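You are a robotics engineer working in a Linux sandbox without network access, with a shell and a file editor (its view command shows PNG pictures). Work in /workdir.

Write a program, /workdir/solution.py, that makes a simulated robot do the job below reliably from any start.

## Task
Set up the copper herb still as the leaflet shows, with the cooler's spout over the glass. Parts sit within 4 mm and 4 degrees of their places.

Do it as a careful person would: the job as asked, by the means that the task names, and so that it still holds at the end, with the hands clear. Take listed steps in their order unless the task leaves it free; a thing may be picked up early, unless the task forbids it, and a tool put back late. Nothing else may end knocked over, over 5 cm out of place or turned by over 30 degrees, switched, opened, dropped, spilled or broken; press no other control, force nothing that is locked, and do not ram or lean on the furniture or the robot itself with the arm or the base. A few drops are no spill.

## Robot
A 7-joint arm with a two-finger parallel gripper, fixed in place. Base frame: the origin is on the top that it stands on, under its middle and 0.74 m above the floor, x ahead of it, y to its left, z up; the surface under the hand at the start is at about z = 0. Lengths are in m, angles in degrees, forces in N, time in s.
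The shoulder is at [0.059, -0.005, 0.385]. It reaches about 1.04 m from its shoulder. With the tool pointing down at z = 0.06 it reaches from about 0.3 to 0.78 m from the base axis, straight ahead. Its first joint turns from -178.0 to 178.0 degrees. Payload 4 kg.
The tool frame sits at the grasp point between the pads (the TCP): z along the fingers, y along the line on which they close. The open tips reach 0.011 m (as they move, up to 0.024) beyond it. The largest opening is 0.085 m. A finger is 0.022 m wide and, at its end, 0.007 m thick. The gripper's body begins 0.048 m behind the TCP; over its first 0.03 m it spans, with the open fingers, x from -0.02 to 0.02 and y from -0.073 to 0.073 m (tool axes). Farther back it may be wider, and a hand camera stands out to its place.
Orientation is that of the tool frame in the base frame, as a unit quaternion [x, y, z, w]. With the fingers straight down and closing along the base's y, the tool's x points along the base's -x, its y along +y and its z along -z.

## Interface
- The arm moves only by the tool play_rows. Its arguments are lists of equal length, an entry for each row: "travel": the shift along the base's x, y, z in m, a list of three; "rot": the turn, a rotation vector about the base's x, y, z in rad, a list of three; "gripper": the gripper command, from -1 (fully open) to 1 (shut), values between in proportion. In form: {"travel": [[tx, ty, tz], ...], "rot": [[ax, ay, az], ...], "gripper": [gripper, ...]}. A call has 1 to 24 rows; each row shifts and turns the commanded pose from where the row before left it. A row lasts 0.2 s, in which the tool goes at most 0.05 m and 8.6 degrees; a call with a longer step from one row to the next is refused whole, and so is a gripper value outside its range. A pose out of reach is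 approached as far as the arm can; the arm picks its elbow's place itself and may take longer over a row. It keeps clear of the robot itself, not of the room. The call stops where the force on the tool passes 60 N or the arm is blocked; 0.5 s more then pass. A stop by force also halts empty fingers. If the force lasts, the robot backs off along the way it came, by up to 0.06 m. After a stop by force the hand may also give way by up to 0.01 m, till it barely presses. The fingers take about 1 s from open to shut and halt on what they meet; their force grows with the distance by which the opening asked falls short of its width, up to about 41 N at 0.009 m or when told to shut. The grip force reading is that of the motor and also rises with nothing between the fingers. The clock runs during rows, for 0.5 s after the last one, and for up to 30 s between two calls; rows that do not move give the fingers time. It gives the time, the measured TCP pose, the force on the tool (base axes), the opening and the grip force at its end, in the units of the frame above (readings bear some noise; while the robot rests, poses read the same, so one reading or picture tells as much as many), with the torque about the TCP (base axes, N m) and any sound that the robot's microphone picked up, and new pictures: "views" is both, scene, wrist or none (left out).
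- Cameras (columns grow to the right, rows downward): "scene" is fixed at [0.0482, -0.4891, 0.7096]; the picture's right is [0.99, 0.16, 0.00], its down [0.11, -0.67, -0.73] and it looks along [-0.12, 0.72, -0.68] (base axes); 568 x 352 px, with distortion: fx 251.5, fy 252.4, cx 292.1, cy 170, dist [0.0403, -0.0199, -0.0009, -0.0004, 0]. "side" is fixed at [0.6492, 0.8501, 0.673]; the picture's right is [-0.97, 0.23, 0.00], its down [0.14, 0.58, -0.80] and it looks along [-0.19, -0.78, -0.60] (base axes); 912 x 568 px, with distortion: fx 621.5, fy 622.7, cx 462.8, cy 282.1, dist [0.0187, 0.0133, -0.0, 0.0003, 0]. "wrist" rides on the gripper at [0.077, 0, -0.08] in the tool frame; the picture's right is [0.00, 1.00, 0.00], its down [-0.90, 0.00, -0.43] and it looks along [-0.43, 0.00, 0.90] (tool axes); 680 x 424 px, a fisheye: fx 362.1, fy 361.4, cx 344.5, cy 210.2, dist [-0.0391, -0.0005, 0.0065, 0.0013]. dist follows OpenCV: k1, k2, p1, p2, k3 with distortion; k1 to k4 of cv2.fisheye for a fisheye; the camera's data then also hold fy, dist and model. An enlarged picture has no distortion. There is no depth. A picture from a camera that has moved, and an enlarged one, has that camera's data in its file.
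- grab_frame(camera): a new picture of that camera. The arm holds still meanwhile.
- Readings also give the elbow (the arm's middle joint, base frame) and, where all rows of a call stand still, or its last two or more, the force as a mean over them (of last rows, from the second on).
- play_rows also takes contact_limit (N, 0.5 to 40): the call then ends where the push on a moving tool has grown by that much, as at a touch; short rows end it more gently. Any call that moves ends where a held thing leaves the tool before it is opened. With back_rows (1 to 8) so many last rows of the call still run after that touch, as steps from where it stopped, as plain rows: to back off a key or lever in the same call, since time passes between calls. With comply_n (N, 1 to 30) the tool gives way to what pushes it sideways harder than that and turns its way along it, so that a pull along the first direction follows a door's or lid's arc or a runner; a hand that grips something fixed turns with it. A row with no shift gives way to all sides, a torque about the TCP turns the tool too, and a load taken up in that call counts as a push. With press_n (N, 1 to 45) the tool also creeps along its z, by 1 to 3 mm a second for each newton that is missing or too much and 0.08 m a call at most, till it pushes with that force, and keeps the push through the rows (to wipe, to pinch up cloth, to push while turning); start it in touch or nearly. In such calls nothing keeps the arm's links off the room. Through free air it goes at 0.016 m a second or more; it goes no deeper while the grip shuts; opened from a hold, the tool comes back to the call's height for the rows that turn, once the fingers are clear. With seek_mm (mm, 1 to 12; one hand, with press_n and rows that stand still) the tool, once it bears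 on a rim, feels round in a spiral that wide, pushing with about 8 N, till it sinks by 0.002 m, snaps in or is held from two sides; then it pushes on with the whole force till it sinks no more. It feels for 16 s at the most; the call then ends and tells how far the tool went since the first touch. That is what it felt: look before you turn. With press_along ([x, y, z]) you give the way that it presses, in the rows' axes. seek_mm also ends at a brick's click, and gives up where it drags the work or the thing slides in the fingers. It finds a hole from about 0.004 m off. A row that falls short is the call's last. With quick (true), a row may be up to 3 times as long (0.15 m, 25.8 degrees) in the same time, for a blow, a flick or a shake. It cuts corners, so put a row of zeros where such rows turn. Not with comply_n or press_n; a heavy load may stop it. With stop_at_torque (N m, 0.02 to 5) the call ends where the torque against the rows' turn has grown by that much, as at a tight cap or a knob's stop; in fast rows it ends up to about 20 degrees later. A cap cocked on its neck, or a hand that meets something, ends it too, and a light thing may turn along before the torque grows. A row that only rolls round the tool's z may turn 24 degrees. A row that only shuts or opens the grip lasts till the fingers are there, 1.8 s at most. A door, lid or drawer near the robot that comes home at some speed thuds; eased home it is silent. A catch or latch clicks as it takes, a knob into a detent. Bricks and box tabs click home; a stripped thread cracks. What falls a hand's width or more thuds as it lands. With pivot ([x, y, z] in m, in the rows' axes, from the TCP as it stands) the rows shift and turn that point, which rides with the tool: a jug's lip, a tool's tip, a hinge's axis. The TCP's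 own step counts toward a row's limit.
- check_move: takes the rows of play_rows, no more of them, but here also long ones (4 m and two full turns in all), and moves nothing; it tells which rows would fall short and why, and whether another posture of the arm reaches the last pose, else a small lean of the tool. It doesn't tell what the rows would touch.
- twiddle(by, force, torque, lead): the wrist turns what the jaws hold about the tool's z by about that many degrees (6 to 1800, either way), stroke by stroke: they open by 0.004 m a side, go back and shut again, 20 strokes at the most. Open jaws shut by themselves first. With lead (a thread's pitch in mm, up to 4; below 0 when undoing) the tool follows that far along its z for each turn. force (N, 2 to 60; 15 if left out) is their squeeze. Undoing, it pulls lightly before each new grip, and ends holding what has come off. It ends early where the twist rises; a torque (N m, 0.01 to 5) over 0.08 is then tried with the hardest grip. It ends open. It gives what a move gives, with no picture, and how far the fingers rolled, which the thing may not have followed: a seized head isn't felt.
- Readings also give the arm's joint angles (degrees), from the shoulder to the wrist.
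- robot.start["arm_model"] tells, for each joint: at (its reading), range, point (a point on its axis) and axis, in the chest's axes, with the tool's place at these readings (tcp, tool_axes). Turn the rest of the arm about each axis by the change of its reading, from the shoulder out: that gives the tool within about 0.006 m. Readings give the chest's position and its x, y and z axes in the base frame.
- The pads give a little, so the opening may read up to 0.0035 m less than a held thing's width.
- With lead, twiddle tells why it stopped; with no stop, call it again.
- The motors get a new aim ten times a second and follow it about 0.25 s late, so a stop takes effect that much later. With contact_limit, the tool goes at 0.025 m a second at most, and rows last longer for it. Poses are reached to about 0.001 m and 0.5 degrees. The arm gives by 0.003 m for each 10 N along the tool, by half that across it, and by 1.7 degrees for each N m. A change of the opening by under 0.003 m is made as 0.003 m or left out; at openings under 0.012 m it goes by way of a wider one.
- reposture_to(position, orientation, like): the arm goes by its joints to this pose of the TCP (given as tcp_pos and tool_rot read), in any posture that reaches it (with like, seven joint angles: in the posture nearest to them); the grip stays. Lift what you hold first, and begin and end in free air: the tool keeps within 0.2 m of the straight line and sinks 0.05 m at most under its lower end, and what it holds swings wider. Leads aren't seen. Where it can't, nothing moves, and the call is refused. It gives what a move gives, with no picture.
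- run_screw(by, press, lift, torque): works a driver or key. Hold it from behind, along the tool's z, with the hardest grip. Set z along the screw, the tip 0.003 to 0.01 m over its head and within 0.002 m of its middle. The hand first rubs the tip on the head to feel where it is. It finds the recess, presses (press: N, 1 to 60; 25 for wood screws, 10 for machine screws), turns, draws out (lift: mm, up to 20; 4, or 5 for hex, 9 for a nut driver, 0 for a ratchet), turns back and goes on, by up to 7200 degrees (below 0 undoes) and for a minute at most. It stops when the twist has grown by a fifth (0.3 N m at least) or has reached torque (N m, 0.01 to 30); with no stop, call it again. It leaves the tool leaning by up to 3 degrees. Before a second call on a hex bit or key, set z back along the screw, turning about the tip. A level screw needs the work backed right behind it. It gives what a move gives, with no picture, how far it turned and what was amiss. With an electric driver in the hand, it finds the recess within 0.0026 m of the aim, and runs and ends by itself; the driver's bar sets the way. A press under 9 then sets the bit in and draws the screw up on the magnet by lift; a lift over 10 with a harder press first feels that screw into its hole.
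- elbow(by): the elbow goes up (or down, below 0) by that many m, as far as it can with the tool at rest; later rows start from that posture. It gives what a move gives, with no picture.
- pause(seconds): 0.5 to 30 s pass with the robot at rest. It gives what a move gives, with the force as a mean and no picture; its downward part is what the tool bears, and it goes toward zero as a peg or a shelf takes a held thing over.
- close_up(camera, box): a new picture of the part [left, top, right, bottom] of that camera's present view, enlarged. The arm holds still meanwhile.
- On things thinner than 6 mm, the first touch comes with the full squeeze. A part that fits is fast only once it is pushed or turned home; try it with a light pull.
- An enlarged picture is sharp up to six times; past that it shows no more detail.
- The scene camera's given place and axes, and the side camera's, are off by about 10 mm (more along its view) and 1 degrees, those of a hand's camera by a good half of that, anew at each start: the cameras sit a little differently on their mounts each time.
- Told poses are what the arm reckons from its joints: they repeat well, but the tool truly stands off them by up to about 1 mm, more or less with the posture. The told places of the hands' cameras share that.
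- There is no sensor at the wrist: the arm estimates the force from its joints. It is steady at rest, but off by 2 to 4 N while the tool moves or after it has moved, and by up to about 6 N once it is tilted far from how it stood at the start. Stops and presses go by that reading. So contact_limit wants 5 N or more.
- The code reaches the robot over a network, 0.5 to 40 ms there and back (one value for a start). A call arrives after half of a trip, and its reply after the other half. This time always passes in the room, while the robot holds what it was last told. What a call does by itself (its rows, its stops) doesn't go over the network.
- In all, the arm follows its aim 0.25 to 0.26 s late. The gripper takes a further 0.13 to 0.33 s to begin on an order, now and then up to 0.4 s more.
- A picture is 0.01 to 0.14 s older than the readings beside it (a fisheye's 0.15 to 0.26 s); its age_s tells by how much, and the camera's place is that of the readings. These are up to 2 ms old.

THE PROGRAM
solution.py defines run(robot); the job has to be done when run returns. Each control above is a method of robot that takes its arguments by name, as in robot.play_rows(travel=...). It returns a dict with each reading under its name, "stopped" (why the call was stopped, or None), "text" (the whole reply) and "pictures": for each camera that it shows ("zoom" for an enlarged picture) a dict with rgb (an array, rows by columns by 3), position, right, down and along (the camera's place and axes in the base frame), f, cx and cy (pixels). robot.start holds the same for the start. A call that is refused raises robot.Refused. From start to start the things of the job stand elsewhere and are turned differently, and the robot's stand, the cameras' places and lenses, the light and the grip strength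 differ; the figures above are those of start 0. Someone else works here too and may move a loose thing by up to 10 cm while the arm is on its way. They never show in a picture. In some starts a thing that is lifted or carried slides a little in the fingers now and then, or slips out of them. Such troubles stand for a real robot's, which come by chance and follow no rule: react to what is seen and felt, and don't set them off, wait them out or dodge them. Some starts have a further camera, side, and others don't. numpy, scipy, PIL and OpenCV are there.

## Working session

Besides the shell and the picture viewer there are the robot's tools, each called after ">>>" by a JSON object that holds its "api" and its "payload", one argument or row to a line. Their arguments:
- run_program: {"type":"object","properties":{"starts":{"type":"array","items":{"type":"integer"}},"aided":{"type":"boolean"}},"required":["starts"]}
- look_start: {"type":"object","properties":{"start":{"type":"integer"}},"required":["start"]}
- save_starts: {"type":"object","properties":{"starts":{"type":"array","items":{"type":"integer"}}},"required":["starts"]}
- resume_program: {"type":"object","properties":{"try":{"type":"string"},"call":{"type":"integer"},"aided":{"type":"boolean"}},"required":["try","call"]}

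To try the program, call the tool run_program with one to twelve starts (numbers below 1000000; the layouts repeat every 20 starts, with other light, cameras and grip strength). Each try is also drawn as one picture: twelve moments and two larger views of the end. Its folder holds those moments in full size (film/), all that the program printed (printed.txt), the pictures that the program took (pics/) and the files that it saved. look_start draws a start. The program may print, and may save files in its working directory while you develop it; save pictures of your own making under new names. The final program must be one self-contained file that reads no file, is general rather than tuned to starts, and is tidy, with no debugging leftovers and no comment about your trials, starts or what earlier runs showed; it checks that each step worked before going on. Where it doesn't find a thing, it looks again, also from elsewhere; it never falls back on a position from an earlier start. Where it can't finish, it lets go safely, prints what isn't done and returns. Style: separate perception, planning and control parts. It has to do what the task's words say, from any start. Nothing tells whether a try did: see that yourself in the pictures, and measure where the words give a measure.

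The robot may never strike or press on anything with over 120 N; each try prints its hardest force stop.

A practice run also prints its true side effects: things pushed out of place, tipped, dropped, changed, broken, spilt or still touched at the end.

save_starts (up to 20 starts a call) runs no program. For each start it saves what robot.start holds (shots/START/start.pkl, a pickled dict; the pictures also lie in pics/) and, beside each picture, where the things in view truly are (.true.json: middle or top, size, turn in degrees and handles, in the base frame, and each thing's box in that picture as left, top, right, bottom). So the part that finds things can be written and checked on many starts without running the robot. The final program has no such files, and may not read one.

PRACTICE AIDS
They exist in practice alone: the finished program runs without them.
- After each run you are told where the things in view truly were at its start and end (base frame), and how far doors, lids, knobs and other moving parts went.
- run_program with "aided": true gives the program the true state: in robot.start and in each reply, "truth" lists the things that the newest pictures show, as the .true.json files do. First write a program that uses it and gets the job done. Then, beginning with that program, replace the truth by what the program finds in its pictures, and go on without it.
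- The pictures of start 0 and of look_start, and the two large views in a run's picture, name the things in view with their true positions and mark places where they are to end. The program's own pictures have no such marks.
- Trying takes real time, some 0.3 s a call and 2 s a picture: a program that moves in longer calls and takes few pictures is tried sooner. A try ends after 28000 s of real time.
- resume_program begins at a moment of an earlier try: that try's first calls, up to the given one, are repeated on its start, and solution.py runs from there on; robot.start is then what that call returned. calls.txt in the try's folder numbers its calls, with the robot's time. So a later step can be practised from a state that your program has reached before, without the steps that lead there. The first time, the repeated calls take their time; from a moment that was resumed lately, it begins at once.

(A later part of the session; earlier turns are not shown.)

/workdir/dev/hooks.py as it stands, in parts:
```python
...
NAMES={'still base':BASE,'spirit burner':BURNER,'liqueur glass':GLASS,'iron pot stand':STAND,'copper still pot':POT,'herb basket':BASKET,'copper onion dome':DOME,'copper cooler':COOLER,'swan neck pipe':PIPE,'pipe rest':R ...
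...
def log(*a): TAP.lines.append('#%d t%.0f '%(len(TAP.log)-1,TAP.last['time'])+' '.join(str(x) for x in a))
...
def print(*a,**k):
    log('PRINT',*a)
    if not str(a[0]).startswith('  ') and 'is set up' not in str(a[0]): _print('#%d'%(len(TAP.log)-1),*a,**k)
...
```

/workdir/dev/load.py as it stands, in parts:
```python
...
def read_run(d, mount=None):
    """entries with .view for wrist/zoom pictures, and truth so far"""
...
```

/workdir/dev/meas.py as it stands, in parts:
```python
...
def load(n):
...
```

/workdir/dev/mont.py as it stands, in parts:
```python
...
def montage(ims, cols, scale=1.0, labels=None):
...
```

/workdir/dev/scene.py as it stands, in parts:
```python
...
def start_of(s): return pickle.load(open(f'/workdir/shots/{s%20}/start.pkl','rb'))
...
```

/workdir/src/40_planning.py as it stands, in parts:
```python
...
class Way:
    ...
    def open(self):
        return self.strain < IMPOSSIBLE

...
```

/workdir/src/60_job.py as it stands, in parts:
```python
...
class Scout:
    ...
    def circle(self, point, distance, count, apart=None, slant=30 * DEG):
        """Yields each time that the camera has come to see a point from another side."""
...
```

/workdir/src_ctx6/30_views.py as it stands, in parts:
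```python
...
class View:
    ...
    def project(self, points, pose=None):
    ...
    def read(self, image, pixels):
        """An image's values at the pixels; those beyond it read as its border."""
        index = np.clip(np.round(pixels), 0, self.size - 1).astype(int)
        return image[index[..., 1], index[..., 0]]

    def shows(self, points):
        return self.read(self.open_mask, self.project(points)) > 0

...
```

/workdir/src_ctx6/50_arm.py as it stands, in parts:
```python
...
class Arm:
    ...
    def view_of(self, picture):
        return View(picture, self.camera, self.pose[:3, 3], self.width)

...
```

View /workdir/v/a.jpg

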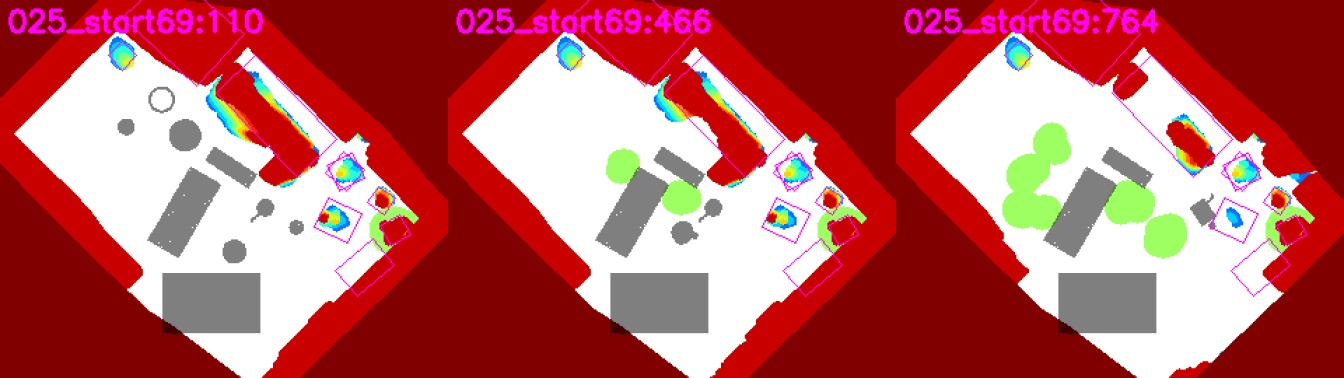

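```bash
cd /workdir && python - <<'EOF'
exec(open('/workdir/dev/scene.py').read())
L=pickle.load(open('runs/025_start69/log.pkl','rb')); last={}
for e in L:
    for t in e.get('truth') or []:
        if t['name'] not in NAMES:
            k=(tuple(t['centre']),t['yaw'],t['tilt'])
            if last.get(t['name'])!=k: print(e['call'],t['name'],k)
            last[t['name']]=k
for c in ('scene','side'):
    if c in L[0]['pics']: print(c,L[0]['pics'][c]['position'])
for s in range(20): p=start_of(s)['pictures']; print(s,np.round(p['scene']['position'],2),np.round(p['side']['position'],2) if 'side' in p else '',end=' | ')
E,m=read_run('runs/025_start69'); ims=[]
for e in E:
    if e['cam']=='wrist':
        m.pose=e['cal'] if e['cal'] is not None else m.pose; v=view_of(e); P=np.array([[.14,-.45,.1]])
        if v.shows(P)[0] and len(ims)<6:
            im=v.rgb[...,::-1].copy()
            for z in (0,.1,.2,.3):
                for x in (-.1,0,.1,.2): cv2.circle(im,tuple(v.project(np.array([x,-.39,z])).astype(int)),2,(255,0,255),-1)
            ims.append(im)
cv2.imwrite('v/a.jpg',montage(ims,3,.75))
EOF
```

```text
10 leaflet ((0.642, -0.146, 0.133), -136.0, 0)
23 lid ((0.474, -0.446, 0.167), -135.0, 0)
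23 funnel ((0.311, -0.41, 0.063), -115.0, 0)
23 lid ((0.382, -0.566, 0.246), -125.0, 0)
23 glass storage jar ((0.474, -0.446, 0.082), -135.0, 0)
24 lid ((0.474, -0.446, 0.167), -135.0, 0)
24 lid ((0.382, -0.566, 0.246), -125.0, 0)
25 lid ((0.474, -0.446, 0.167), -135.0, 0)
25 lid ((0.382, -0.566, 0.246), -125.0, 0)
26 measuring jug ((0.148, -0.46, 0.073), -65.0, 0)
26 lid ((0.276, -0.615, 0.26), -150.0, 0)
26 lid ((0.474, -0.446, 0.167), -135.0, 0)
26 liqueur bottle ((0.382, -0.566, 0.127), -125.0, 0)
26 vodka bottle ((0.276, -0.615, 0.134), -150.0, 0)
27 lid ((0.382, -0.566, 0.246), -125.0, 0)
27 lid ((0.276, -0.615, 0.26), -150.0, 0)
27 lid ((0.474, -0.446, 0.167), -135.0, 0)
28 lid ((0.382, -0.566, 0.246), -125.0, 0)
28 lid ((0.276, -0.615, 0.26), -150.0, 0)
28 lid ((0.474, -0.446, 0.167), -135.0, 0)
29 lid ((0.276, -0.615, 0.26), -150.0, 0)
29 lid ((0.382, -0.566, 0.246), -125.0, 0)
30 lid ((0.276, -0.615, 0.26), -150.0, 0)
30 lid ((0.382, -0.566, 0.246), -125.0, 0)
31 lid ((0.276, -0.615, 0.26), -150.0, 0)
31 lid ((0.382, -0.566, 0.246), -125.0, 0)
32 lid ((0.276, -0.615, 0.26), -150.0, 0)
32 lid ((0.382, -0.566, 0.246), -125.0, 0)
32 lid ((0.474, -0.446, 0.167), -135.0, 0)
33 lid ((0.276, -0.615, 0.26), -150.0, 0)
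33 lid ((0.382, -0.566, 0.246), -125.0, 0)
33 lid ((0.474, -0.446, 0.167), -135.0, 0)
34 lid ((0.276, -0.615, 0.26), -150.0, 0)
34 lid ((0.382, -0.566, 0.246), -125.0, 0)
34 lid ((0.474, -0.446, 0.167), -135.0, 0)
35 lid ((0.382, -0.566, 0.246), -125.0, 0)
35 lid ((0.474, -0.446, 0.167), -135.0, 0)
35 lid ((0.276, -0.615, 0.26), -150.0, 0)
36 lid ((0.382, -0.566, 0.246), -125.0, 0)
36 lid ((0.474, -0.446, 0.167), -135.0, 0)
36 lid ((0.276, -0.615, 0.26), -150.0, 0)
37 lid ((0.382, -0.566, 0.246), -125.0, 0)
37 lid ((0.474, -0.446, 0.167), -135.0, 0)
37 lid ((0.276, -0.615, 0.26), -150.0, 0)
38 lid ((0.474, -0.446, 0.167), -135.0, 0)
38 lid ((0.382, -0.566, 0.246), -125.0, 0)
39 lid ((0.474, -0.446, 0.167), -135.0, 0)
39 lid ((0.382, -0.566, 0.246), -125.0, 0)
40 lid ((0.474, -0.446, 0.167), -135.0, 0)
40 lid ((0.382, -0.566, 0.246), -125.0, 0)
64 lid ((0.474, -0.446, 0.167), -135.0, 0)
68 lid ((0.382, -0.566, 0.246), -125.0, 0)
68 lid ((0.276, -0.615, 0.26), -150.0, 0)
69 lid ((0.474, -0.446, 0.167), -135.0, 0)
69 lid ((0.382, -0.566, 0.246), -125.0, 0)
69 lid ((0.276, -0.615, 0.26), -150.0, 0)
70 lid ((0.474, -0.446, 0.167), -135.0, 0)
70 lid ((0.382, -0.566, 0.246), -125.0, 0)
70 lid ((0.276, -0.615, 0.26), -150.0, 0)
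71 lid ((0.474, -0.446, 0.167), -135.0, 0)
71 lid ((0.382, -0.566, 0.246), -125.0, 0)
71 lid ((0.276, -0.615, 0.26), -150.0, 0)
72 lid ((0.382, -0.566, 0.246), -125.0, 0)
72 lid ((0.474, -0.446, 0.167), -135.0, 0)
73 lid ((0.276, -0.615, 0.26), -150.0, 0)
73 lid ((0.382, -0.566, 0.246), -125.0, 0)
73 lid ((0.474, -0.446, 0.167), -135.0, 0)
74 lid ((0.276, -0.615, 0.26), -150.0, 0)
74 lid ((0.382, -0.566, 0.246), -125.0, 0)
74 lid ((0.474, -0.446, 0.167), -135.0, 0)
75 lid ((0.276, -0.615, 0.26), -150.0, 0)
75 lid ((0.382, -0.566, 0.246), -125.0, 0)
75 lid ((0.474, -0.446, 0.167), -135.0, 0)
76 lid ((0.382, -0.566, 0.246), -125.0, 0)
76 lid ((0.276, -0.615, 0.26), -150.0, 0)
76 lid ((0.474, -0.446, 0.167), -135.0, 0)
77 lid ((0.382, -0.566, 0.246), -125.0, 0)
77 lid ((0.276, -0.615, 0.26), -150.0, 0)
77 lid ((0.474, -0.446, 0.167), -135.0, 0)
78 lid ((0.382, -0.566, 0.246), -125.0, 0)
78 lid ((0.276, -0.615, 0.26), -150.0, 0)
78 lid ((0.474, -0.446, 0.167), -135.0, 0)
79 lid ((0.382, -0.566, 0.246), -125.0, 0)
79 lid ((0.276, -0.615, 0.26), -150.0, 0)
80 lid ((0.474, -0.446, 0.167), -135.0, 0)
80 lid ((0.382, -0.566, 0.246), -125.0, 0)
80 lid ((0.276, -0.615, 0.26), -150.0, 0)
81 lid ((0.474, -0.446, 0.167), -135.0, 0)
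81 lid ((0.382, -0.566, 0.246), -125.0, 0)
81 lid ((0.276, -0.615, 0.26), -150.0, 0)
82 lid ((0.474, -0.446, 0.167), -135.0, 0)
82 lid ((0.382, -0.566, 0.246), -125.0, 0)
82 lid ((0.276, -0.615, 0.26), -150.0, 0)
83 lid ((0.474, -0.446, 0.167), -135.0, 0)
83 lid ((0.382, -0.566, 0.246), -125.0, 0)
83 lid ((0.276, -0.615, 0.26), -150.0, 0)
84 lid ((0.474, -0.446, 0.167), -135.0, 0)
179 lid ((0.382, -0.566, 0.246), -125.0, 0)
180 lid ((0.474, -0.446, 0.167), -135.0, 0)
180 lid ((0.382, -0.566, 0.246), -125.0, 0)
180 lid ((0.276, -0.615, 0.26), -150.0, 0)
181 lid ((0.474, -0.446, 0.167), -135.0, 0)
181 lid ((0.382, -0.566, 0.246), -125.0, 0)
181 lid ((0.276, -0.615, 0.26), -150.0, 0)
182 lid ((0.474, -0.446, 0.167), -135.0, 0)
182 lid ((0.382, -0.566, 0.246), -125.0, 0)
183 lid ((0.474, -0.446, 0.167), -135.0, 0)
183 lid ((0.382, -0.566, 0.246), -125.0, 0)
184 lid ((0.474, -0.446, 0.167), -135.0, 0)
184 lid ((0.382, -0.566, 0.246), -125.0, 0)
185 lid ((0.474, -0.446, 0.167), -135.0, 0)
191 lid ((0.382, -0.566, 0.246), -125.0, 0)
206 ball of twine ((0.898, 0.36, 0.035), -135.0, 0)
206 wicker basket ((1.004, 0.141, 0.065), -133.0, 0)
395 lid ((0.474, -0.446, 0.167), -135.0, 0)
429 lid ((0.382, -0.566, 0.246), -125.0, 0)
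429 lid ((0.276, -0.615, 0.26), -150.0, 0)
430 lid ((0.474, -0.446, 0.167), -135.0, 0)
430 lid ((0.382, -0.566, 0.246), -125.0, 0)
430 lid ((0.276, -0.615, 0.26), -150.0, 0)
431 lid ((0.474, -0.446, 0.167), -135.0, 0)
431 lid ((0.382, -0.566, 0.246), -125.0, 0)
432 lid ((0.474, -0.446, 0.167), -135.0, 0)
432 lid ((0.382, -0.566, 0.246), -125.0, 0)
433 lid ((0.474, -0.446, 0.167), -135.0, 0)
433 lid ((0.382, -0.566, 0.246), -125.0, 0)
461 lid ((0.474, -0.446, 0.167), -135.0, 0)
461 lid ((0.382, -0.566, 0.246), -125.0, 0)
462 lid ((0.474, -0.446, 0.167), -135.0, 0)
462 lid ((0.382, -0.566, 0.246), -125.0, 0)
462 lid ((0.276, -0.615, 0.26), -150.0, 0)
463 lid ((0.474, -0.446, 0.167), -135.0, 0)
463 lid ((0.382, -0.566, 0.246), -125.0, 0)
463 lid ((0.276, -0.615, 0.26), -150.0, 0)
464 lid ((0.474, -0.446, 0.167), -135.0, 0)
467 measuring jug ((0.158, -0.449, 0.081), -60.0, 10)
470 measuring jug ((0.153, -0.459, 0.073), -60.0, 0)
478 lid ((0.382, -0.566, 0.246), -125.0, 0)
479 lid ((0.474, -0.446, 0.167), -135.0, 0)
479 lid ((0.382, -0.566, 0.246), -125.0, 0)
480 lid ((0.474, -0.446, 0.167), -135.0, 0)
486 lid ((0.382, -0.566, 0.246), -125.0, 0)
490 lid ((0.474, -0.446, 0.167), -135.0, 0)
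494 lid ((0.382, -0.566, 0.246), -125.0, 0)
495 lid ((0.474, -0.446, 0.167), -135.0, 0)
495 lid ((0.382, -0.566, 0.246), -125.0, 0)
496 lid ((0.474, -0.446, 0.167), -135.0, 0)
496 lid ((0.382, -0.566, 0.246), -125.0, 0)
515 lid ((0.474, -0.446, 0.167), -135.0, 0)
515 lid ((0.382, -0.566, 0.246), -125.0, 0)
516 lid ((0.474, -0.446, 0.167), -135.0, 0)
516 lid ((0.382, -0.566, 0.246), -125.0, 0)
516 lid ((0.276, -0.615, 0.26), -150.0, 0)
517 lid ((0.474, -0.446, 0.167), -135.0, 0)
517 lid ((0.382, -0.566, 0.246), -125.0, 0)
517 lid ((0.276, -0.615, 0.26), -150.0, 0)
518 lid ((0.474, -0.446, 0.167), -135.0, 0)
521 measuring jug ((0.162, -0.448, 0.081), -56.0, 10)
524 measuring jug ((0.156, -0.46, 0.073), -56.0, 0)
536 lid ((0.382, -0.566, 0.246), -125.0, 0)
537 lid ((0.474, -0.446, 0.167), -135.0, 0)
537 lid ((0.382, -0.566, 0.246), -125.0, 0)
538 lid ((0.474, -0.446, 0.167), -135.0, 0)
538 lid ((0.382, -0.566, 0.246), -125.0, 0)
546 lid ((0.474, -0.446, 0.167), -135.0, 0)
547 lid ((0.382, -0.566, 0.246), -125.0, 0)
548 lid ((0.474, -0.446, 0.167), -135.0, 0)
548 lid ((0.382, -0.566, 0.246), -125.0, 0)
549 lid ((0.474, -0.446, 0.167), -135.0, 0)
549 lid ((0.382, -0.566, 0.246), -125.0, 0)
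550 lid ((0.474, -0.446, 0.167), -135.0, 0)
564 lid ((0.382, -0.566, 0.246), -125.0, 0)
565 lid ((0.474, -0.446, 0.167), -135.0, 0)
565 lid ((0.382, -0.566, 0.246), -125.0, 0)
565 lid ((0.276, -0.615, 0.26), -150.0, 0)
566 lid ((0.474, -0.446, 0.167), -135.0, 0)
566 lid ((0.382, -0.566, 0.246), -125.0, 0)
566 lid ((0.276, -0.615, 0.26), -150.0, 0)
567 lid ((0.474, -0.446, 0.167), -135.0, 0)
567 lid ((0.382, -0.566, 0.246), -125.0, 0)
567 lid ((0.276, -0.615, 0.26), -150.0, 0)
568 lid ((0.474, -0.446, 0.167), -135.0, 0)
571 measuring jug ((0.166, -0.447, 0.082), -51.0, 12)
572 measuring jug ((0.166, -0.447, 0.082), -52.0, 12)
574 measuring jug ((0.152, -0.473, 0.073), -48.0, 0)
582 lid ((0.382, -0.566, 0.246), -125.0, 0)
583 lid ((0.474, -0.446, 0.167), -135.0, 0)
583 lid ((0.382, -0.566, 0.246), -125.0, 0)
584 lid ((0.474, -0.446, 0.167), -135.0, 0)
590 lid ((0.382, -0.566, 0.246), -125.0, 0)
590 lid ((0.276, -0.615, 0.26), -150.0, 0)
594 lid ((0.474, -0.446, 0.167), -135.0, 0)
594 lid ((0.382, -0.566, 0.246), -125.0, 0)
595 lid ((0.474, -0.446, 0.167), -135.0, 0)
595 lid ((0.382, -0.566, 0.246), -125.0, 0)
596 lid ((0.474, -0.446, 0.167), -135.0, 0)
596 lid ((0.382, -0.566, 0.246), -125.0, 0)
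602 lid ((0.474, -0.446, 0.167), -135.0, 0)
602 lid ((0.382, -0.566, 0.246), -125.0, 0)
603 lid ((0.474, -0.446, 0.167), -135.0, 0)
603 lid ((0.382, -0.566, 0.246), -125.0, 0)
604 lid ((0.474, -0.446, 0.167), -135.0, 0)
604 lid ((0.382, -0.566, 0.246), -125.0, 0)
605 lid ((0.474, -0.446, 0.167), -135.0, 0)
605 lid ((0.382, -0.566, 0.246), -125.0, 0)
607 lid ((0.474, -0.446, 0.167), -135.0, 0)
632 leaflet ((0.643, -0.147, 0.133), -136.0, 0)
633 leaflet ((0.673, -0.178, 0.133), -136.0, 0)
636 leaflet ((0.675, -0.181, 0.133), -136.0, 0)
641 leaflet ((0.677, -0.183, 0.133), -136.0, 0)
642 leaflet ((0.682, -0.188, 0.133), -136.0, 0)
650 lid ((0.382, -0.566, 0.246), -125.0, 0)
651 lid ((0.474, -0.446, 0.167), -135.0, 0)
651 lid ((0.382, -0.566, 0.246), -125.0, 0)
652 lid ((0.474, -0.446, 0.167), -135.0, 0)
652 lid ((0.382, -0.566, 0.246), -125.0, 0)
653 lid ((0.474, -0.446, 0.167), -135.0, 0)
653 lid ((0.382, -0.566, 0.246), -125.0, 0)
653 lid ((0.276, -0.615, 0.26), -150.0, 0)
654 lid ((0.474, -0.446, 0.167), -135.0, 0)
654 lid ((0.382, -0.566, 0.246), -125.0, 0)
654 lid ((0.276, -0.615, 0.26), -150.0, 0)
655 lid ((0.474, -0.446, 0.167), -135.0, 0)
655 lid ((0.382, -0.566, 0.246), -125.0, 0)
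655 lid ((0.276, -0.615, 0.26), -150.0, 0)
656 lid ((0.474, -0.446, 0.167), -135.0, 0)
656 lid ((0.382, -0.566, 0.246), -125.0, 0)
656 lid ((0.276, -0.615, 0.26), -150.0, 0)
660 lid ((0.474, -0.446, 0.167), -135.0, 0)
663 leaflet ((0.683, -0.189, 0.133), -136.0, 0)
679 lid ((0.382, -0.566, 0.246), -125.0, 0)
679 lid ((0.276, -0.615, 0.26), -150.0, 0)
680 lid ((0.474, -0.446, 0.167), -135.0, 0)
680 lid ((0.382, -0.566, 0.246), -125.0, 0)
680 lid ((0.276, -0.615, 0.26), -150.0, 0)
681 lid ((0.474, -0.446, 0.167), -135.0, 0)
681 lid ((0.382, -0.566, 0.246), -125.0, 0)
682 lid ((0.474, -0.446, 0.167), -135.0, 0)
682 lid ((0.382, -0.566, 0.246), -125.0, 0)
683 lid ((0.474, -0.446, 0.167), -135.0, 0)
683 lid ((0.382, -0.566, 0.246), -125.0, 0)
684 lid ((0.474, -0.446, 0.167), -135.0, 0)
692 lid ((0.382, -0.566, 0.246), -125.0, 0)
693 lid ((0.474, -0.446, 0.167), -135.0, 0)
693 lid ((0.382, -0.566, 0.246), -125.0, 0)
694 lid ((0.474, -0.446, 0.167), -135.0, 0)
694 lid ((0.382, -0.566, 0.246), -125.0, 0)
695 lid ((0.474, -0.446, 0.167), -135.0, 0)
705 lid ((0.382, -0.566, 0.246), -125.0, 0)
706 lid ((0.474, -0.446, 0.167), -135.0, 0)
706 lid ((0.382, -0.566, 0.246), -125.0, 0)
707 lid ((0.474, -0.446, 0.167), -135.0, 0)
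707 lid ((0.382, -0.566, 0.246), -125.0, 0)
708 lid ((0.474, -0.446, 0.167), -135.0, 0)
708 lid ((0.382, -0.566, 0.246), -125.0, 0)
709 lid ((0.474, -0.446, 0.167), -135.0, 0)
709 lid ((0.382, -0.566, 0.246), -125.0, 0)
710 lid ((0.474, -0.446, 0.167), -135.0, 0)
710 lid ((0.382, -0.566, 0.246), -125.0, 0)
711 lid ((0.474, -0.446, 0.167), -135.0, 0)
711 lid ((0.382, -0.566, 0.246), -125.0, 0)
712 lid ((0.474, -0.446, 0.167), -135.0, 0)
712 lid ((0.382, -0.566, 0.246), -125.0, 0)
713 lid ((0.474, -0.446, 0.167), -135.0, 0)
716 lid ((0.382, -0.566, 0.246), -125.0, 0)
716 lid ((0.276, -0.615, 0.26), -150.0, 0)
717 lid ((0.474, -0.446, 0.167), -135.0, 0)
717 lid ((0.382, -0.566, 0.246), -125.0, 0)
717 lid ((0.276, -0.615, 0.26), -150.0, 0)
718 lid ((0.474, -0.446, 0.167), -135.0, 0)
718 lid ((0.382, -0.566, 0.246), -125.0, 0)
718 lid ((0.276, -0.615, 0.26), -150.0, 0)
719 lid ((0.474, -0.446, 0.167), -135.0, 0)
719 lid ((0.382, -0.566, 0.246), -125.0, 0)
720 lid ((0.474, -0.446, 0.167), -135.0, 0)
720 lid ((0.382, -0.566, 0.246), -125.0, 0)
721 lid ((0.474, -0.446, 0.167), -135.0, 0)
721 lid ((0.382, -0.566, 0.246), -125.0, 0)
722 lid ((0.474, -0.446, 0.167), -135.0, 0)
722 lid ((0.382, -0.566, 0.246), -125.0, 0)
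722 lid ((0.276, -0.615, 0.26), -150.0, 0)
723 lid ((0.474, -0.446, 0.167), -135.0, 0)
723 lid ((0.382, -0.566, 0.246), -125.0, 0)
723 lid ((0.276, -0.615, 0.26), -150.0, 0)
724 lid ((0.474, -0.446, 0.167), -135.0, 0)
724 lid ((0.382, -0.566, 0.246), -125.0, 0)
724 lid ((0.276, -0.615, 0.26), -150.0, 0)
725 lid ((0.474, -0.446, 0.167), -135.0, 0)
725 lid ((0.382, -0.566, 0.246), -125.0, 0)
725 lid ((0.276, -0.615, 0.26), -150.0, 0)
726 lid ((0.474, -0.446, 0.167), -135.0, 0)
726 lid ((0.382, -0.566, 0.246), -125.0, 0)
727 lid ((0.474, -0.446, 0.167), -135.0, 0)
727 lid ((0.382, -0.566, 0.246), -125.0, 0)
728 lid ((0.474, -0.446, 0.167), -135.0, 0)
728 lid ((0.382, -0.566, 0.246), -125.0, 0)
729 lid ((0.474, -0.446, 0.167), -135.0, 0)
729 lid ((0.382, -0.566, 0.246), -125.0, 0)
729 lid ((0.276, -0.615, 0.26), -150.0, 0)
730 lid ((0.474, -0.446, 0.167), -135.0, 0)
730 lid ((0.382, -0.566, 0.246), -125.0, 0)
730 lid ((0.276, -0.615, 0.26), -150.0, 0)
731 lid ((0.474, -0.446, 0.167), -135.0, 0)
731 lid ((0.382, -0.566, 0.246), -125.0, 0)
731 lid ((0.276, -0.615, 0.26), -150.0, 0)
732 lid ((0.474, -0.446, 0.167), -135.0, 0)
732 lid ((0.382, -0.566, 0.246), -125.0, 0)
732 lid ((0.276, -0.615, 0.26), -150.0, 0)
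733 lid ((0.474, -0.446, 0.167), -135.0, 0)
733 lid ((0.382, -0.566, 0.246), -125.0, 0)
733 lid ((0.276, -0.615, 0.26), -150.0, 0)
734 lid ((0.474, -0.446, 0.167), -135.0, 0)
734 lid ((0.382, -0.566, 0.246), -125.0, 0)
748 lid ((0.474, -0.446, 0.167), -135.0, 0)
748 lid ((0.382, -0.566, 0.246), -125.0, 0)
749 lid ((0.474, -0.446, 0.167), -135.0, 0)
749 lid ((0.382, -0.566, 0.246), -125.0, 0)
750 lid ((0.474, -0.446, 0.167), -135.0, 0)
750 lid ((0.382, -0.566, 0.246), -125.0, 0)
751 lid ((0.474, -0.446, 0.167), -135.0, 0)
751 lid ((0.382, -0.566, 0.246), -125.0, 0)
751 lid ((0.276, -0.615, 0.26), -150.0, 0)
752 lid ((0.474, -0.446, 0.167), -135.0, 0)
752 lid ((0.382, -0.566, 0.246), -125.0, 0)
752 lid ((0.276, -0.615, 0.26), -150.0, 0)
753 lid ((0.474, -0.446, 0.167), -135.0, 0)
753 lid ((0.382, -0.566, 0.246), -125.0, 0)
753 lid ((0.276, -0.615, 0.26), -150.0, 0)
754 lid ((0.474, -0.446, 0.167), -135.0, 0)
754 lid ((0.382, -0.566, 0.246), -125.0, 0)
754 lid ((0.276, -0.615, 0.26), -150.0, 0)
755 lid ((0.474, -0.446, 0.167), -135.0, 0)
755 lid ((0.382, -0.566, 0.246), -125.0, 0)
755 lid ((0.276, -0.615, 0.26), -150.0, 0)
756 lid ((0.474, -0.446, 0.167), -135.0, 0)
756 lid ((0.382, -0.566, 0.246), -125.0, 0)
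756 lid ((0.276, -0.615, 0.26), -150.0, 0)
757 lid ((0.474, -0.446, 0.167), -135.0, 0)
757 lid ((0.382, -0.566, 0.246), -125.0, 0)
758 lid ((0.474, -0.446, 0.167), -135.0, 0)
758 lid ((0.382, -0.566, 0.246), -125.0, 0)
759 lid ((0.474, -0.446, 0.167), -135.0, 0)
< truncated lines 343-519 >
...-135.0, 0)
832 lid ((0.276, -0.615, 0.26), -150.0, 0)
833 lid ((0.474, -0.446, 0.167), -135.0, 0)
833 lid ((0.276, -0.615, 0.26), -150.0, 0)
834 lid ((0.474, -0.446, 0.167), -135.0, 0)
834 lid ((0.276, -0.615, 0.26), -150.0, 0)
835 lid ((0.474, -0.446, 0.167), -135.0, 0)
835 lid ((0.276, -0.615, 0.26), -150.0, 0)
836 glass storage jar ((0.492, -0.453, 0.088), -146.0, 10)
836 lid ((0.382, -0.566, 0.246), -125.0, 0)
836 lid ((0.503, -0.464, 0.172), -146.0, 10)
837 lid ((0.382, -0.566, 0.246), -125.0, 0)
837 lid ((0.503, -0.464, 0.172), -146.0, 10)
838 lid ((0.382, -0.566, 0.246), -125.0, 0)
838 lid ((0.503, -0.464, 0.172), -146.0, 10)
839 glass storage jar ((0.492, -0.453, 0.088), -145.0, 10)
839 lid ((0.382, -0.566, 0.246), -125.0, 0)
839 lid ((0.503, -0.464, 0.172), -145.0, 10)
840 lid ((0.276, -0.615, 0.26), -150.0, 0)
840 lid ((0.382, -0.566, 0.246), -125.0, 0)
841 lid ((0.276, -0.615, 0.26), -150.0, 0)
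841 lid ((0.382, -0.566, 0.246), -125.0, 0)
842 lid ((0.276, -0.615, 0.26), -150.0, 0)
842 lid ((0.382, -0.566, 0.246), -125.0, 0)
842 lid ((0.486, -0.435, 0.167), -131.0, 0)
843 lid ((0.276, -0.615, 0.26), -150.0, 0)
843 lid ((0.382, -0.566, 0.246), -125.0, 0)
843 lid ((0.486, -0.435, 0.167), -131.0, 0)
844 lid ((0.276, -0.615, 0.26), -150.0, 0)
844 lid ((0.382, -0.566, 0.246), -125.0, 0)
844 lid ((0.486, -0.435, 0.167), -131.0, 0)
845 glass storage jar ((0.484, -0.437, 0.082), -154.0, 0)
845 lid ((0.276, -0.615, 0.26), -150.0, 0)
845 lid ((0.486, -0.435, 0.167), -131.0, 0)
846 lid ((0.276, -0.615, 0.26), -150.0, 0)
846 lid ((0.486, -0.435, 0.167), -131.0, 0)
847 lid ((0.276, -0.615, 0.26), -150.0, 0)
847 lid ((0.486, -0.435, 0.167), -131.0, 0)
848 lid ((0.276, -0.615, 0.26), -150.0, 0)
848 lid ((0.486, -0.435, 0.167), -131.0, 0)
849 lid ((0.276, -0.615, 0.26), -150.0, 0)
849 lid ((0.486, -0.435, 0.167), -131.0, 0)
850 lid ((0.276, -0.615, 0.26), -150.0, 0)
850 lid ((0.486, -0.435, 0.167), -131.0, 0)
851 lid ((0.276, -0.615, 0.26), -150.0, 0)
851 lid ((0.486, -0.435, 0.167), -131.0, 0)
852 lid ((0.276, -0.615, 0.26), -150.0, 0)
852 lid ((0.382, -0.566, 0.246), -125.0, 0)
853 lid ((0.486, -0.435, 0.167), -131.0, 0)
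853 lid ((0.276, -0.615, 0.26), -150.0, 0)
853 lid ((0.382, -0.566, 0.246), -125.0, 0)
854 lid ((0.486, -0.435, 0.167), -131.0, 0)
854 lid ((0.276, -0.615, 0.26), -150.0, 0)
854 lid ((0.382, -0.566, 0.246), -125.0, 0)
855 lid ((0.276, -0.615, 0.26), -150.0, 0)
855 lid ((0.382, -0.566, 0.246), -125.0, 0)
855 lid ((0.486, -0.435, 0.167), -131.0, 0)
856 lid ((0.276, -0.615, 0.26), -150.0, 0)
856 lid ((0.382, -0.566, 0.246), -125.0, 0)
856 lid ((0.486, -0.435, 0.167), -131.0, 0)
857 lid ((0.276, -0.615, 0.26), -150.0, 0)
857 lid ((0.382, -0.566, 0.246), -125.0, 0)
857 lid ((0.486, -0.435, 0.167), -131.0, 0)
858 lid ((0.276, -0.615, 0.26), -150.0, 0)
858 lid ((0.382, -0.566, 0.246), -125.0, 0)
858 lid ((0.486, -0.435, 0.167), -131.0, 0)
859 lid ((0.276, -0.615, 0.26), -150.0, 0)
859 lid ((0.382, -0.566, 0.246), -125.0, 0)
859 lid ((0.486, -0.435, 0.167), -131.0, 0)
860 lid ((0.382, -0.566, 0.246), -125.0, 0)
861 lid ((0.486, -0.435, 0.167), -131.0, 0)
861 lid ((0.382, -0.566, 0.246), -125.0, 0)
862 lid ((0.486, -0.435, 0.167), -131.0, 0)
862 lid ((0.382, -0.566, 0.246), -125.0, 0)
863 lid ((0.276, -0.615, 0.26), -150.0, 0)
863 lid ((0.382, -0.566, 0.246), -125.0, 0)
870 lid ((0.486, -0.435, 0.167), -131.0, 0)
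870 lid ((0.382, -0.566, 0.246), -125.0, 0)
870 lid ((0.276, -0.615, 0.26), -150.0, 0)
871 lid ((0.486, -0.435, 0.167), -131.0, 0)
871 lid ((0.382, -0.566, 0.246), -125.0, 0)
871 lid ((0.276, -0.615, 0.26), -150.0, 0)
872 lid ((0.486, -0.435, 0.167), -131.0, 0)
872 lid ((0.382, -0.566, 0.246), -125.0, 0)
872 lid ((0.276, -0.615, 0.26), -150.0, 0)
873 lid ((0.486, -0.435, 0.167), -131.0, 0)
873 lid ((0.382, -0.566, 0.246), -125.0, 0)
874 lid ((0.486, -0.435, 0.167), -131.0, 0)
874 lid ((0.382, -0.566, 0.246), -125.0, 0)
875 lid ((0.486, -0.435, 0.167), -131.0, 0)
875 lid ((0.382, -0.566, 0.246), -125.0, 0)
876 lid ((0.486, -0.435, 0.167), -131.0, 0)
876 lid ((0.382, -0.566, 0.246), -125.0, 0)
877 lid ((0.486, -0.435, 0.167), -131.0, 0)
877 lid ((0.382, -0.566, 0.246), -125.0, 0)
878 lid ((0.486, -0.435, 0.167), -131.0, 0)
878 lid ((0.382, -0.566, 0.246), -125.0, 0)
878 lid ((0.276, -0.615, 0.26), -150.0, 0)
879 lid ((0.486, -0.435, 0.167), -131.0, 0)
879 lid ((0.382, -0.566, 0.246), -125.0, 0)
879 lid ((0.276, -0.615, 0.26), -150.0, 0)
880 lid ((0.486, -0.435, 0.167), -131.0, 0)
880 lid ((0.382, -0.566, 0.246), -125.0, 0)
880 lid ((0.276, -0.615, 0.26), -150.0, 0)
881 lid ((0.486, -0.435, 0.167), -131.0, 0)
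881 lid ((0.382, -0.566, 0.246), -125.0, 0)
881 lid ((0.276, -0.615, 0.26), -150.0, 0)
894 lid ((0.486, -0.435, 0.167), -131.0, 0)
894 lid ((0.382, -0.566, 0.246), -125.0, 0)
894 lid ((0.276, -0.615, 0.26), -150.0, 0)
895 lid ((0.486, -0.435, 0.167), -131.0, 0)
895 lid ((0.382, -0.566, 0.246), -125.0, 0)
895 lid ((0.276, -0.615, 0.26), -150.0, 0)
896 lid ((0.486, -0.435, 0.167), -131.0, 0)
896 lid ((0.382, -0.566, 0.246), -125.0, 0)
896 lid ((0.276, -0.615, 0.26), -150.0, 0)
897 lid ((0.382, -0.566, 0.246), -125.0, 0)
897 lid ((0.486, -0.435, 0.167), -131.0, 0)
898 lid ((0.276, -0.615, 0.26), -150.0, 0)
898 lid ((0.382, -0.566, 0.246), -125.0, 0)
899 lid ((0.276, -0.615, 0.26), -150.0, 0)
899 lid ((0.382, -0.566, 0.246), -125.0, 0)
900 lid ((0.276, -0.615, 0.26), -150.0, 0)
900 lid ((0.382, -0.566, 0.246), -125.0, 0)
900 lid ((0.486, -0.435, 0.167), -131.0, 0)
901 lid ((0.276, -0.615, 0.26), -150.0, 0)
901 lid ((0.382, -0.566, 0.246), -125.0, 0)
901 lid ((0.486, -0.435, 0.167), -131.0, 0)
902 lid ((0.276, -0.615, 0.26), -150.0, 0)
902 lid ((0.382, -0.566, 0.246), -125.0, 0)
902 lid ((0.486, -0.435, 0.167), -131.0, 0)
903 lid ((0.276, -0.615, 0.26), -150.0, 0)
903 lid ((0.382, -0.566, 0.246), -125.0, 0)
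903 lid ((0.486, -0.435, 0.167), -131.0, 0)
904 lid ((0.276, -0.615, 0.26), -150.0, 0)
904 lid ((0.382, -0.566, 0.246), -125.0, 0)
904 lid ((0.486, -0.435, 0.167), -131.0, 0)
905 lid ((0.276, -0.615, 0.26), -150.0, 0)
905 lid ((0.382, -0.566, 0.246), -125.0, 0)
905 lid ((0.486, -0.435, 0.167), -131.0, 0)
906 lid ((0.276, -0.615, 0.26), -150.0, 0)
906 lid ((0.382, -0.566, 0.246), -125.0, 0)
906 lid ((0.486, -0.435, 0.167), -131.0, 0)
907 lid ((0.382, -0.566, 0.246), -125.0, 0)
907 lid ((0.276, -0.615, 0.26), -150.0, 0)
907 lid ((0.486, -0.435, 0.167), -131.0, 0)
908 measuring jug ((0.147, -0.479, 0.073), -48.0, 0)
908 lid ((0.382, -0.566, 0.246), -125.0, 0)
909 lid ((0.486, -0.435, 0.167), -131.0, 0)
909 lid ((0.382, -0.566, 0.246), -125.0, 0)
910 lid ((0.486, -0.435, 0.167), -131.0, 0)
910 lid ((0.382, -0.566, 0.246), -125.0, 0)
911 measuring jug ((0.146, -0.479, 0.073), -49.0, 0)
911 lid ((0.486, -0.435, 0.167), -131.0, 0)
911 lid ((0.382, -0.566, 0.246), -125.0, 0)
912 lid ((0.486, -0.435, 0.167), -131.0, 0)
912 lid ((0.382, -0.566, 0.246), -125.0, 0)
913 lid ((0.486, -0.435, 0.167), -131.0, 0)
913 lid ((0.382, -0.566, 0.246), -125.0, 0)
914 measuring jug ((0.14, -0.486, 0.073), -52.0, 0)
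914 lid ((0.486, -0.435, 0.167), -131.0, 0)
914 lid ((0.382, -0.566, 0.246), -125.0, 0)
915 lid ((0.486, -0.435, 0.167), -131.0, 0)
915 lid ((0.382, -0.566, 0.246), -125.0, 0)
916 lid ((0.486, -0.435, 0.167), -131.0, 0)
916 lid ((0.382, -0.566, 0.246), -125.0, 0)
917 lid ((0.486, -0.435, 0.167), -131.0, 0)
917 lid ((0.382, -0.566, 0.246), -125.0, 0)
918 lid ((0.486, -0.435, 0.167), -131.0, 0)
918 lid ((0.382, -0.566, 0.246), -125.0, 0)
919 lid ((0.276, -0.615, 0.26), -150.0, 0)
919 lid ((0.382, -0.566, 0.246), -125.0, 0)
919 lid ((0.486, -0.435, 0.167), -131.0, 0)
920 lid ((0.276, -0.615, 0.26), -150.0, 0)
920 lid ((0.382, -0.566, 0.246), -125.0, 0)
920 lid ((0.486, -0.435, 0.167), -131.0, 0)
921 lid ((0.276, -0.615, 0.26), -150.0, 0)
921 lid ((0.382, -0.566, 0.246), -125.0, 0)
921 lid ((0.486, -0.435, 0.167), -131.0, 0)
922 lid ((0.276, -0.615, 0.26), -150.0, 0)
922 lid ((0.382, -0.566, 0.246), -125.0, 0)
922 lid ((0.486, -0.435, 0.167), -131.0, 0)
923 lid ((0.276, -0.615, 0.26), -150.0, 0)
923 lid ((0.382, -0.566, 0.246), -125.0, 0)
923 lid ((0.486, -0.435, 0.167), -131.0, 0)
924 lid ((0.276, -0.615, 0.26), -150.0, 0)
924 lid ((0.382, -0.566, 0.246), -125.0, 0)
924 lid ((0.486, -0.435, 0.167), -131.0, 0)
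928 lid ((0.276, -0.615, 0.26), -150.0, 0)
928 lid ((0.382, -0.566, 0.246), -125.0, 0)
928 lid ((0.486, -0.435, 0.167), -131.0, 0)
929 lid ((0.276, -0.615, 0.26), -150.0, 0)
929 lid ((0.382, -0.566, 0.246), -125.0, 0)
929 lid ((0.486, -0.435, 0.167), -131.0, 0)
930 lid ((0.276, -0.615, 0.26), -150.0, 0)
930 lid ((0.382, -0.566, 0.246), -125.0, 0)
930 lid ((0.486, -0.435, 0.167), -131.0, 0)
931 lid ((0.382, -0.566, 0.246), -125.0, 0)
931 lid ((0.486, -0.435, 0.167), -131.0, 0)
931 lid ((0.276, -0.615, 0.26), -150.0, 0)
932 lid ((0.486, -0.435, 0.167), -131.0, 0)
932 lid ((0.382, -0.566, 0.246), -125.0, 0)
932 lid ((0.276, -0.615, 0.26), -150.0, 0)
933 lid ((0.486, -0.435, 0.167), -131.0, 0)
933 lid ((0.382, -0.566, 0.246), -125.0, 0)
933 lid ((0.276, -0.615, 0.26), -150.0, 0)
934 lid ((0.486, -0.435, 0.167), -131.0, 0)
934 lid ((0.382, -0.566, 0.246), -125.0, 0)
934 lid ((0.276, -0.615, 0.26), -150.0, 0)
935 lid ((0.486, -0.435, 0.167), -131.0, 0)
935 lid ((0.382, -0.566, 0.246), -125.0, 0)
936 lid ((0.486, -0.435, 0.167), -131.0, 0)
936 lid ((0.382, -0.566, 0.246), -125.0, 0)
937 lid ((0.486, -0.435, 0.167), -131.0, 0)
937 lid ((0.382, -0.566, 0.246), -125.0, 0)
938 lid ((0.276, -0.615, 0.26), -150.0, 0)
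938 lid ((0.382, -0.566, 0.246), -125.0, 0)
938 lid ((0.486, -0.435, 0.167), -131.0, 0)
939 lid ((0.276, -0.615, 0.26), -150.0, 0)
939 lid ((0.382, -0.566, 0.246), -125.0, 0)
939 lid ((0.486, -0.435, 0.167), -131.0, 0)
940 lid ((0.276, -0.615, 0.26), -150.0, 0)
940 lid ((0.382, -0.566, 0.246), -125.0, 0)
940 lid ((0.486, -0.435, 0.167), -131.0, 0)
941 lid ((0.276, -0.615, 0.26), -150.0, 0)
941 lid ((0.382, -0.566, 0.246), -125.0, 0)
941 lid ((0.486, -0.435, 0.167), -131.0, 0)
942 lid ((0.276, -0.615, 0.26), -150.0, 0)
942 lid ((0.382, -0.566, 0.246), -125.0, 0)
942 lid ((0.486, -0.435, 0.167), -131.0, 0)
943 lid ((0.382, -0.566, 0.246), -125.0, 0)
943 lid ((0.276, -0.615, 0.26), -150.0, 0)
944 lid ((0.486, -0.435, 0.167), -131.0, 0)
944 lid ((0.382, -0.566, 0.246), -125.0, 0)
944 lid ((0.276, -0.615, 0.26), -150.0, 0)
945 lid ((0.486, -0.435, 0.167), -131.0, 0)
945 lid ((0.382, -0.566, 0.246), -125.0, 0)
945 lid ((0.276, -0.615, 0.26), -150.0, 0)
946 lid ((0.382, -0.566, 0.246), -125.0, 0)
946 lid ((0.276, -0.615, 0.26), -150.0, 0)
946 lid ((0.486, -0.435, 0.167), -131.0, 0)
947 lid ((0.382, -0.566, 0.246), -125.0, 0)
947 lid ((0.276, -0.615, 0.26), -150.0, 0)
947 lid ((0.486, -0.435, 0.167), -131.0, 0)
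948 lid ((0.382, -0.566, 0.246), -125.0, 0)
948 lid ((0.276, -0.615, 0.26), -150.0, 0)
948 lid ((0.486, -0.435, 0.167), -131.0, 0)
949 lid ((0.382, -0.566, 0.246), -125.0, 0)
949 lid ((0.276, -0.615, 0.26), -150.0, 0)
949 lid ((0.486, -0.435, 0.167), -131.0, 0)
950 lid ((0.382, -0.566, 0.246), -125.0, 0)
950 lid ((0.276, -0.615, 0.26), -150.0, 0)
950 lid ((0.486, -0.435, 0.167), -131.0, 0)
951 lid ((0.382, -0.566, 0.246), -125.0, 0)
951 lid ((0.486, -0.435, 0.167), -131.0, 0)
951 lid ((0.276, -0.615, 0.26), -150.0, 0)
952 lid ((0.486, -0.435, 0.167), -131.0, 0)
952 lid ((0.382, -0.566, 0.246), -125.0, 0)
953 lid ((0.486, -0.435, 0.167), -131.0, 0)
953 lid ((0.382, -0.566, 0.246), -125.0, 0)
954 lid ((0.486, -0.435, 0.167), -131.0, 0)
954 lid ((0.382, -0.566, 0.246), -125.0, 0)
955 lid ((0.486, -0.435, 0.167), -131.0, 0)
961 lid ((0.382, -0.566, 0.246), -125.0, 0)
962 lid ((0.486, -0.435, 0.167), -131.0, 0)
962 lid ((0.382, -0.566, 0.246), -125.0, 0)
963 measuring jug ((0.138, -0.493, 0.073), -50.0, 0)
963 lid ((0.276, -0.615, 0.26), -150.0, 0)
963 lid ((0.382, -0.566, 0.246), -125.0, 0)
964 lid ((0.276, -0.615, 0.26), -150.0, 0)
964 lid ((0.382, -0.566, 0.246), -125.0, 0)
965 lid ((0.276, -0.615, 0.26), -150.0, 0)
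965 lid ((0.382, -0.566, 0.246), -125.0, 0)
966 lid ((0.276, -0.615, 0.26), -150.0, 0)
966 lid ((0.382, -0.566, 0.246), -125.0, 0)
967 lid ((0.276, -0.615, 0.26), -150.0, 0)
967 lid ((0.382, -0.566, 0.246), -125.0, 0)
968 measuring jug ((0.138, -0.494, 0.073), -50.0, 0)
968 lid ((0.276, -0.615, 0.26), -150.0, 0)
968 lid ((0.382, -0.566, 0.246), -125.0, 0)
969 measuring jug ((0.137, -0.494, 0.073), -50.0, 0)
969 lid ((0.276, -0.615, 0.26), -150.0, 0)
969 lid ((0.486, -0.435, 0.167), -131.0, 0)
970 lid ((0.276, -0.615, 0.26), -150.0, 0)
970 lid ((0.486, -0.435, 0.167), -131.0, 0)
971 lid ((0.276, -0.615, 0.26), -150.0, 0)
971 lid ((0.382, -0.566, 0.246), -125.0, 0)
972 lid ((0.276, -0.615, 0.26), -150.0, 0)
972 lid ((0.382, -0.566, 0.246), -125.0, 0)
973 lid ((0.276, -0.615, 0.26), -150.0, 0)
973 lid ((0.382, -0.566, 0.246), -125.0, 0)
974 lid ((0.276, -0.615, 0.26), -150.0, 0)
974 lid ((0.382, -0.566, 0.246), -125.0, 0)
975 lid ((0.276, -0.615, 0.26), -150.0, 0)
975 lid ((0.382, -0.566, 0.246), -125.0, 0)
975 lid ((0.486, -0.435, 0.167), -131.0, 0)
976 lid ((0.276, -0.615, 0.26), -150.0, 0)
976 lid ((0.382, -0.566, 0.246), -125.0, 0)
976 lid ((0.486, -0.435, 0.167), -131.0, 0)
977 lid ((0.276, -0.615, 0.26), -150.0, 0)
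977 lid ((0.382, -0.566, 0.246), -125.0, 0)
977 lid ((0.486, -0.435, 0.167), -131.0, 0)
978 measuring jug ((0.141, -0.507, 0.073), -49.0, 0)
978 lid ((0.276, -0.615, 0.26), -150.0, 0)
978 lid ((0.486, -0.435, 0.167), -131.0, 0)
979 lid ((0.276, -0.615, 0.26), -150.0, 0)
979 lid ((0.486, -0.435, 0.167), -131.0, 0)
980 lid ((0.276, -0.615, 0.26), -150.0, 0)
980 lid ((0.486, -0.435, 0.167), -131.0, 0)
981 lid ((0.276, -0.615, 0.26), -150.0, 0)
981 lid ((0.486, -0.435, 0.167), -131.0, 0)
982 lid ((0.276, -0.615, 0.26), -150.0, 0)
982 lid ((0.486, -0.435, 0.167), -131.0, 0)
983 lid ((0.276, -0.615, 0.26), -150.0, 0)
983 lid ((0.486, -0.435, 0.167), -131.0, 0)
984 lid ((0.276, -0.615, 0.26), -150.0, 0)
984 lid ((0.382, -0.566, 0.246), -125.0, 0)
985 lid ((0.486, -0.435, 0.167), -131.0, 0)
985 lid ((0.382, -0.566, 0.246), -125.0, 0)
1001 lid ((0.486, -0.435, 0.167), -131.0, 0)
scene [ 0.05 -0.64  0.55]
side [1.08 0.47 0.63]
0 [ 0.05 -0.49  0.71] [0.65 0.85 0.67] | 1 [ 0.22 -0.49  0.71] [0.41 0.77 0.66] | 2 [ 0.06 -0.5   0.55] [-0.06 -0.87  0.85] | 3 [ 0.06 -0.5   0.71] [ 0.71 -1.04  1.03] | 4 [ 0.06 -0.49  0.55] [ 0.37 -0.41  0.85] | 5 [0.4  0.65 0.71] [ 0.93 -0.28  0.86] | 6 [0.22 0.64 0.55] [-0.42  0.92  1.04] | 7 [ 0.22 -0.49  0.71] [ 0.68 -1.    0.98] | 8 [0.22 0.64 0.71] [ 0.62 -0.79  0.66] | 9 [ 0.4  -0.49  0.71] [0.76 0.78 0.68] | 10 [0.4  0.64 0.71] [ 1.19 -0.12  0.73] | 11 [0.4  0.49 0.55] [0.62 0.63 0.86] | 12 [0.05 0.64 0.71] [ 1.22 -0.21  1.07] | 13 [0.05 0.49 0.71] [ 0.68 -0.78  0.63] | 14 [0.22 0.48 0.55] [ 0.87 -0.9   0.65] | 15 [ 0.39 -0.64  0.71] [ 0.53 -1.    1.05] | 16 [ 0.23 -0.64  0.71] [1.2  0.09 0.7 ] | 17 [ 0.22 -0.64  0.71] [ 0.98 -0.25  0.65] | 18 [ 0.23 -0.49  0.71] [ 0.73 -0.81  0.67] | 19 [0.23 0.49 0.55] [1.08 0.19 0.8 ] | 
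```

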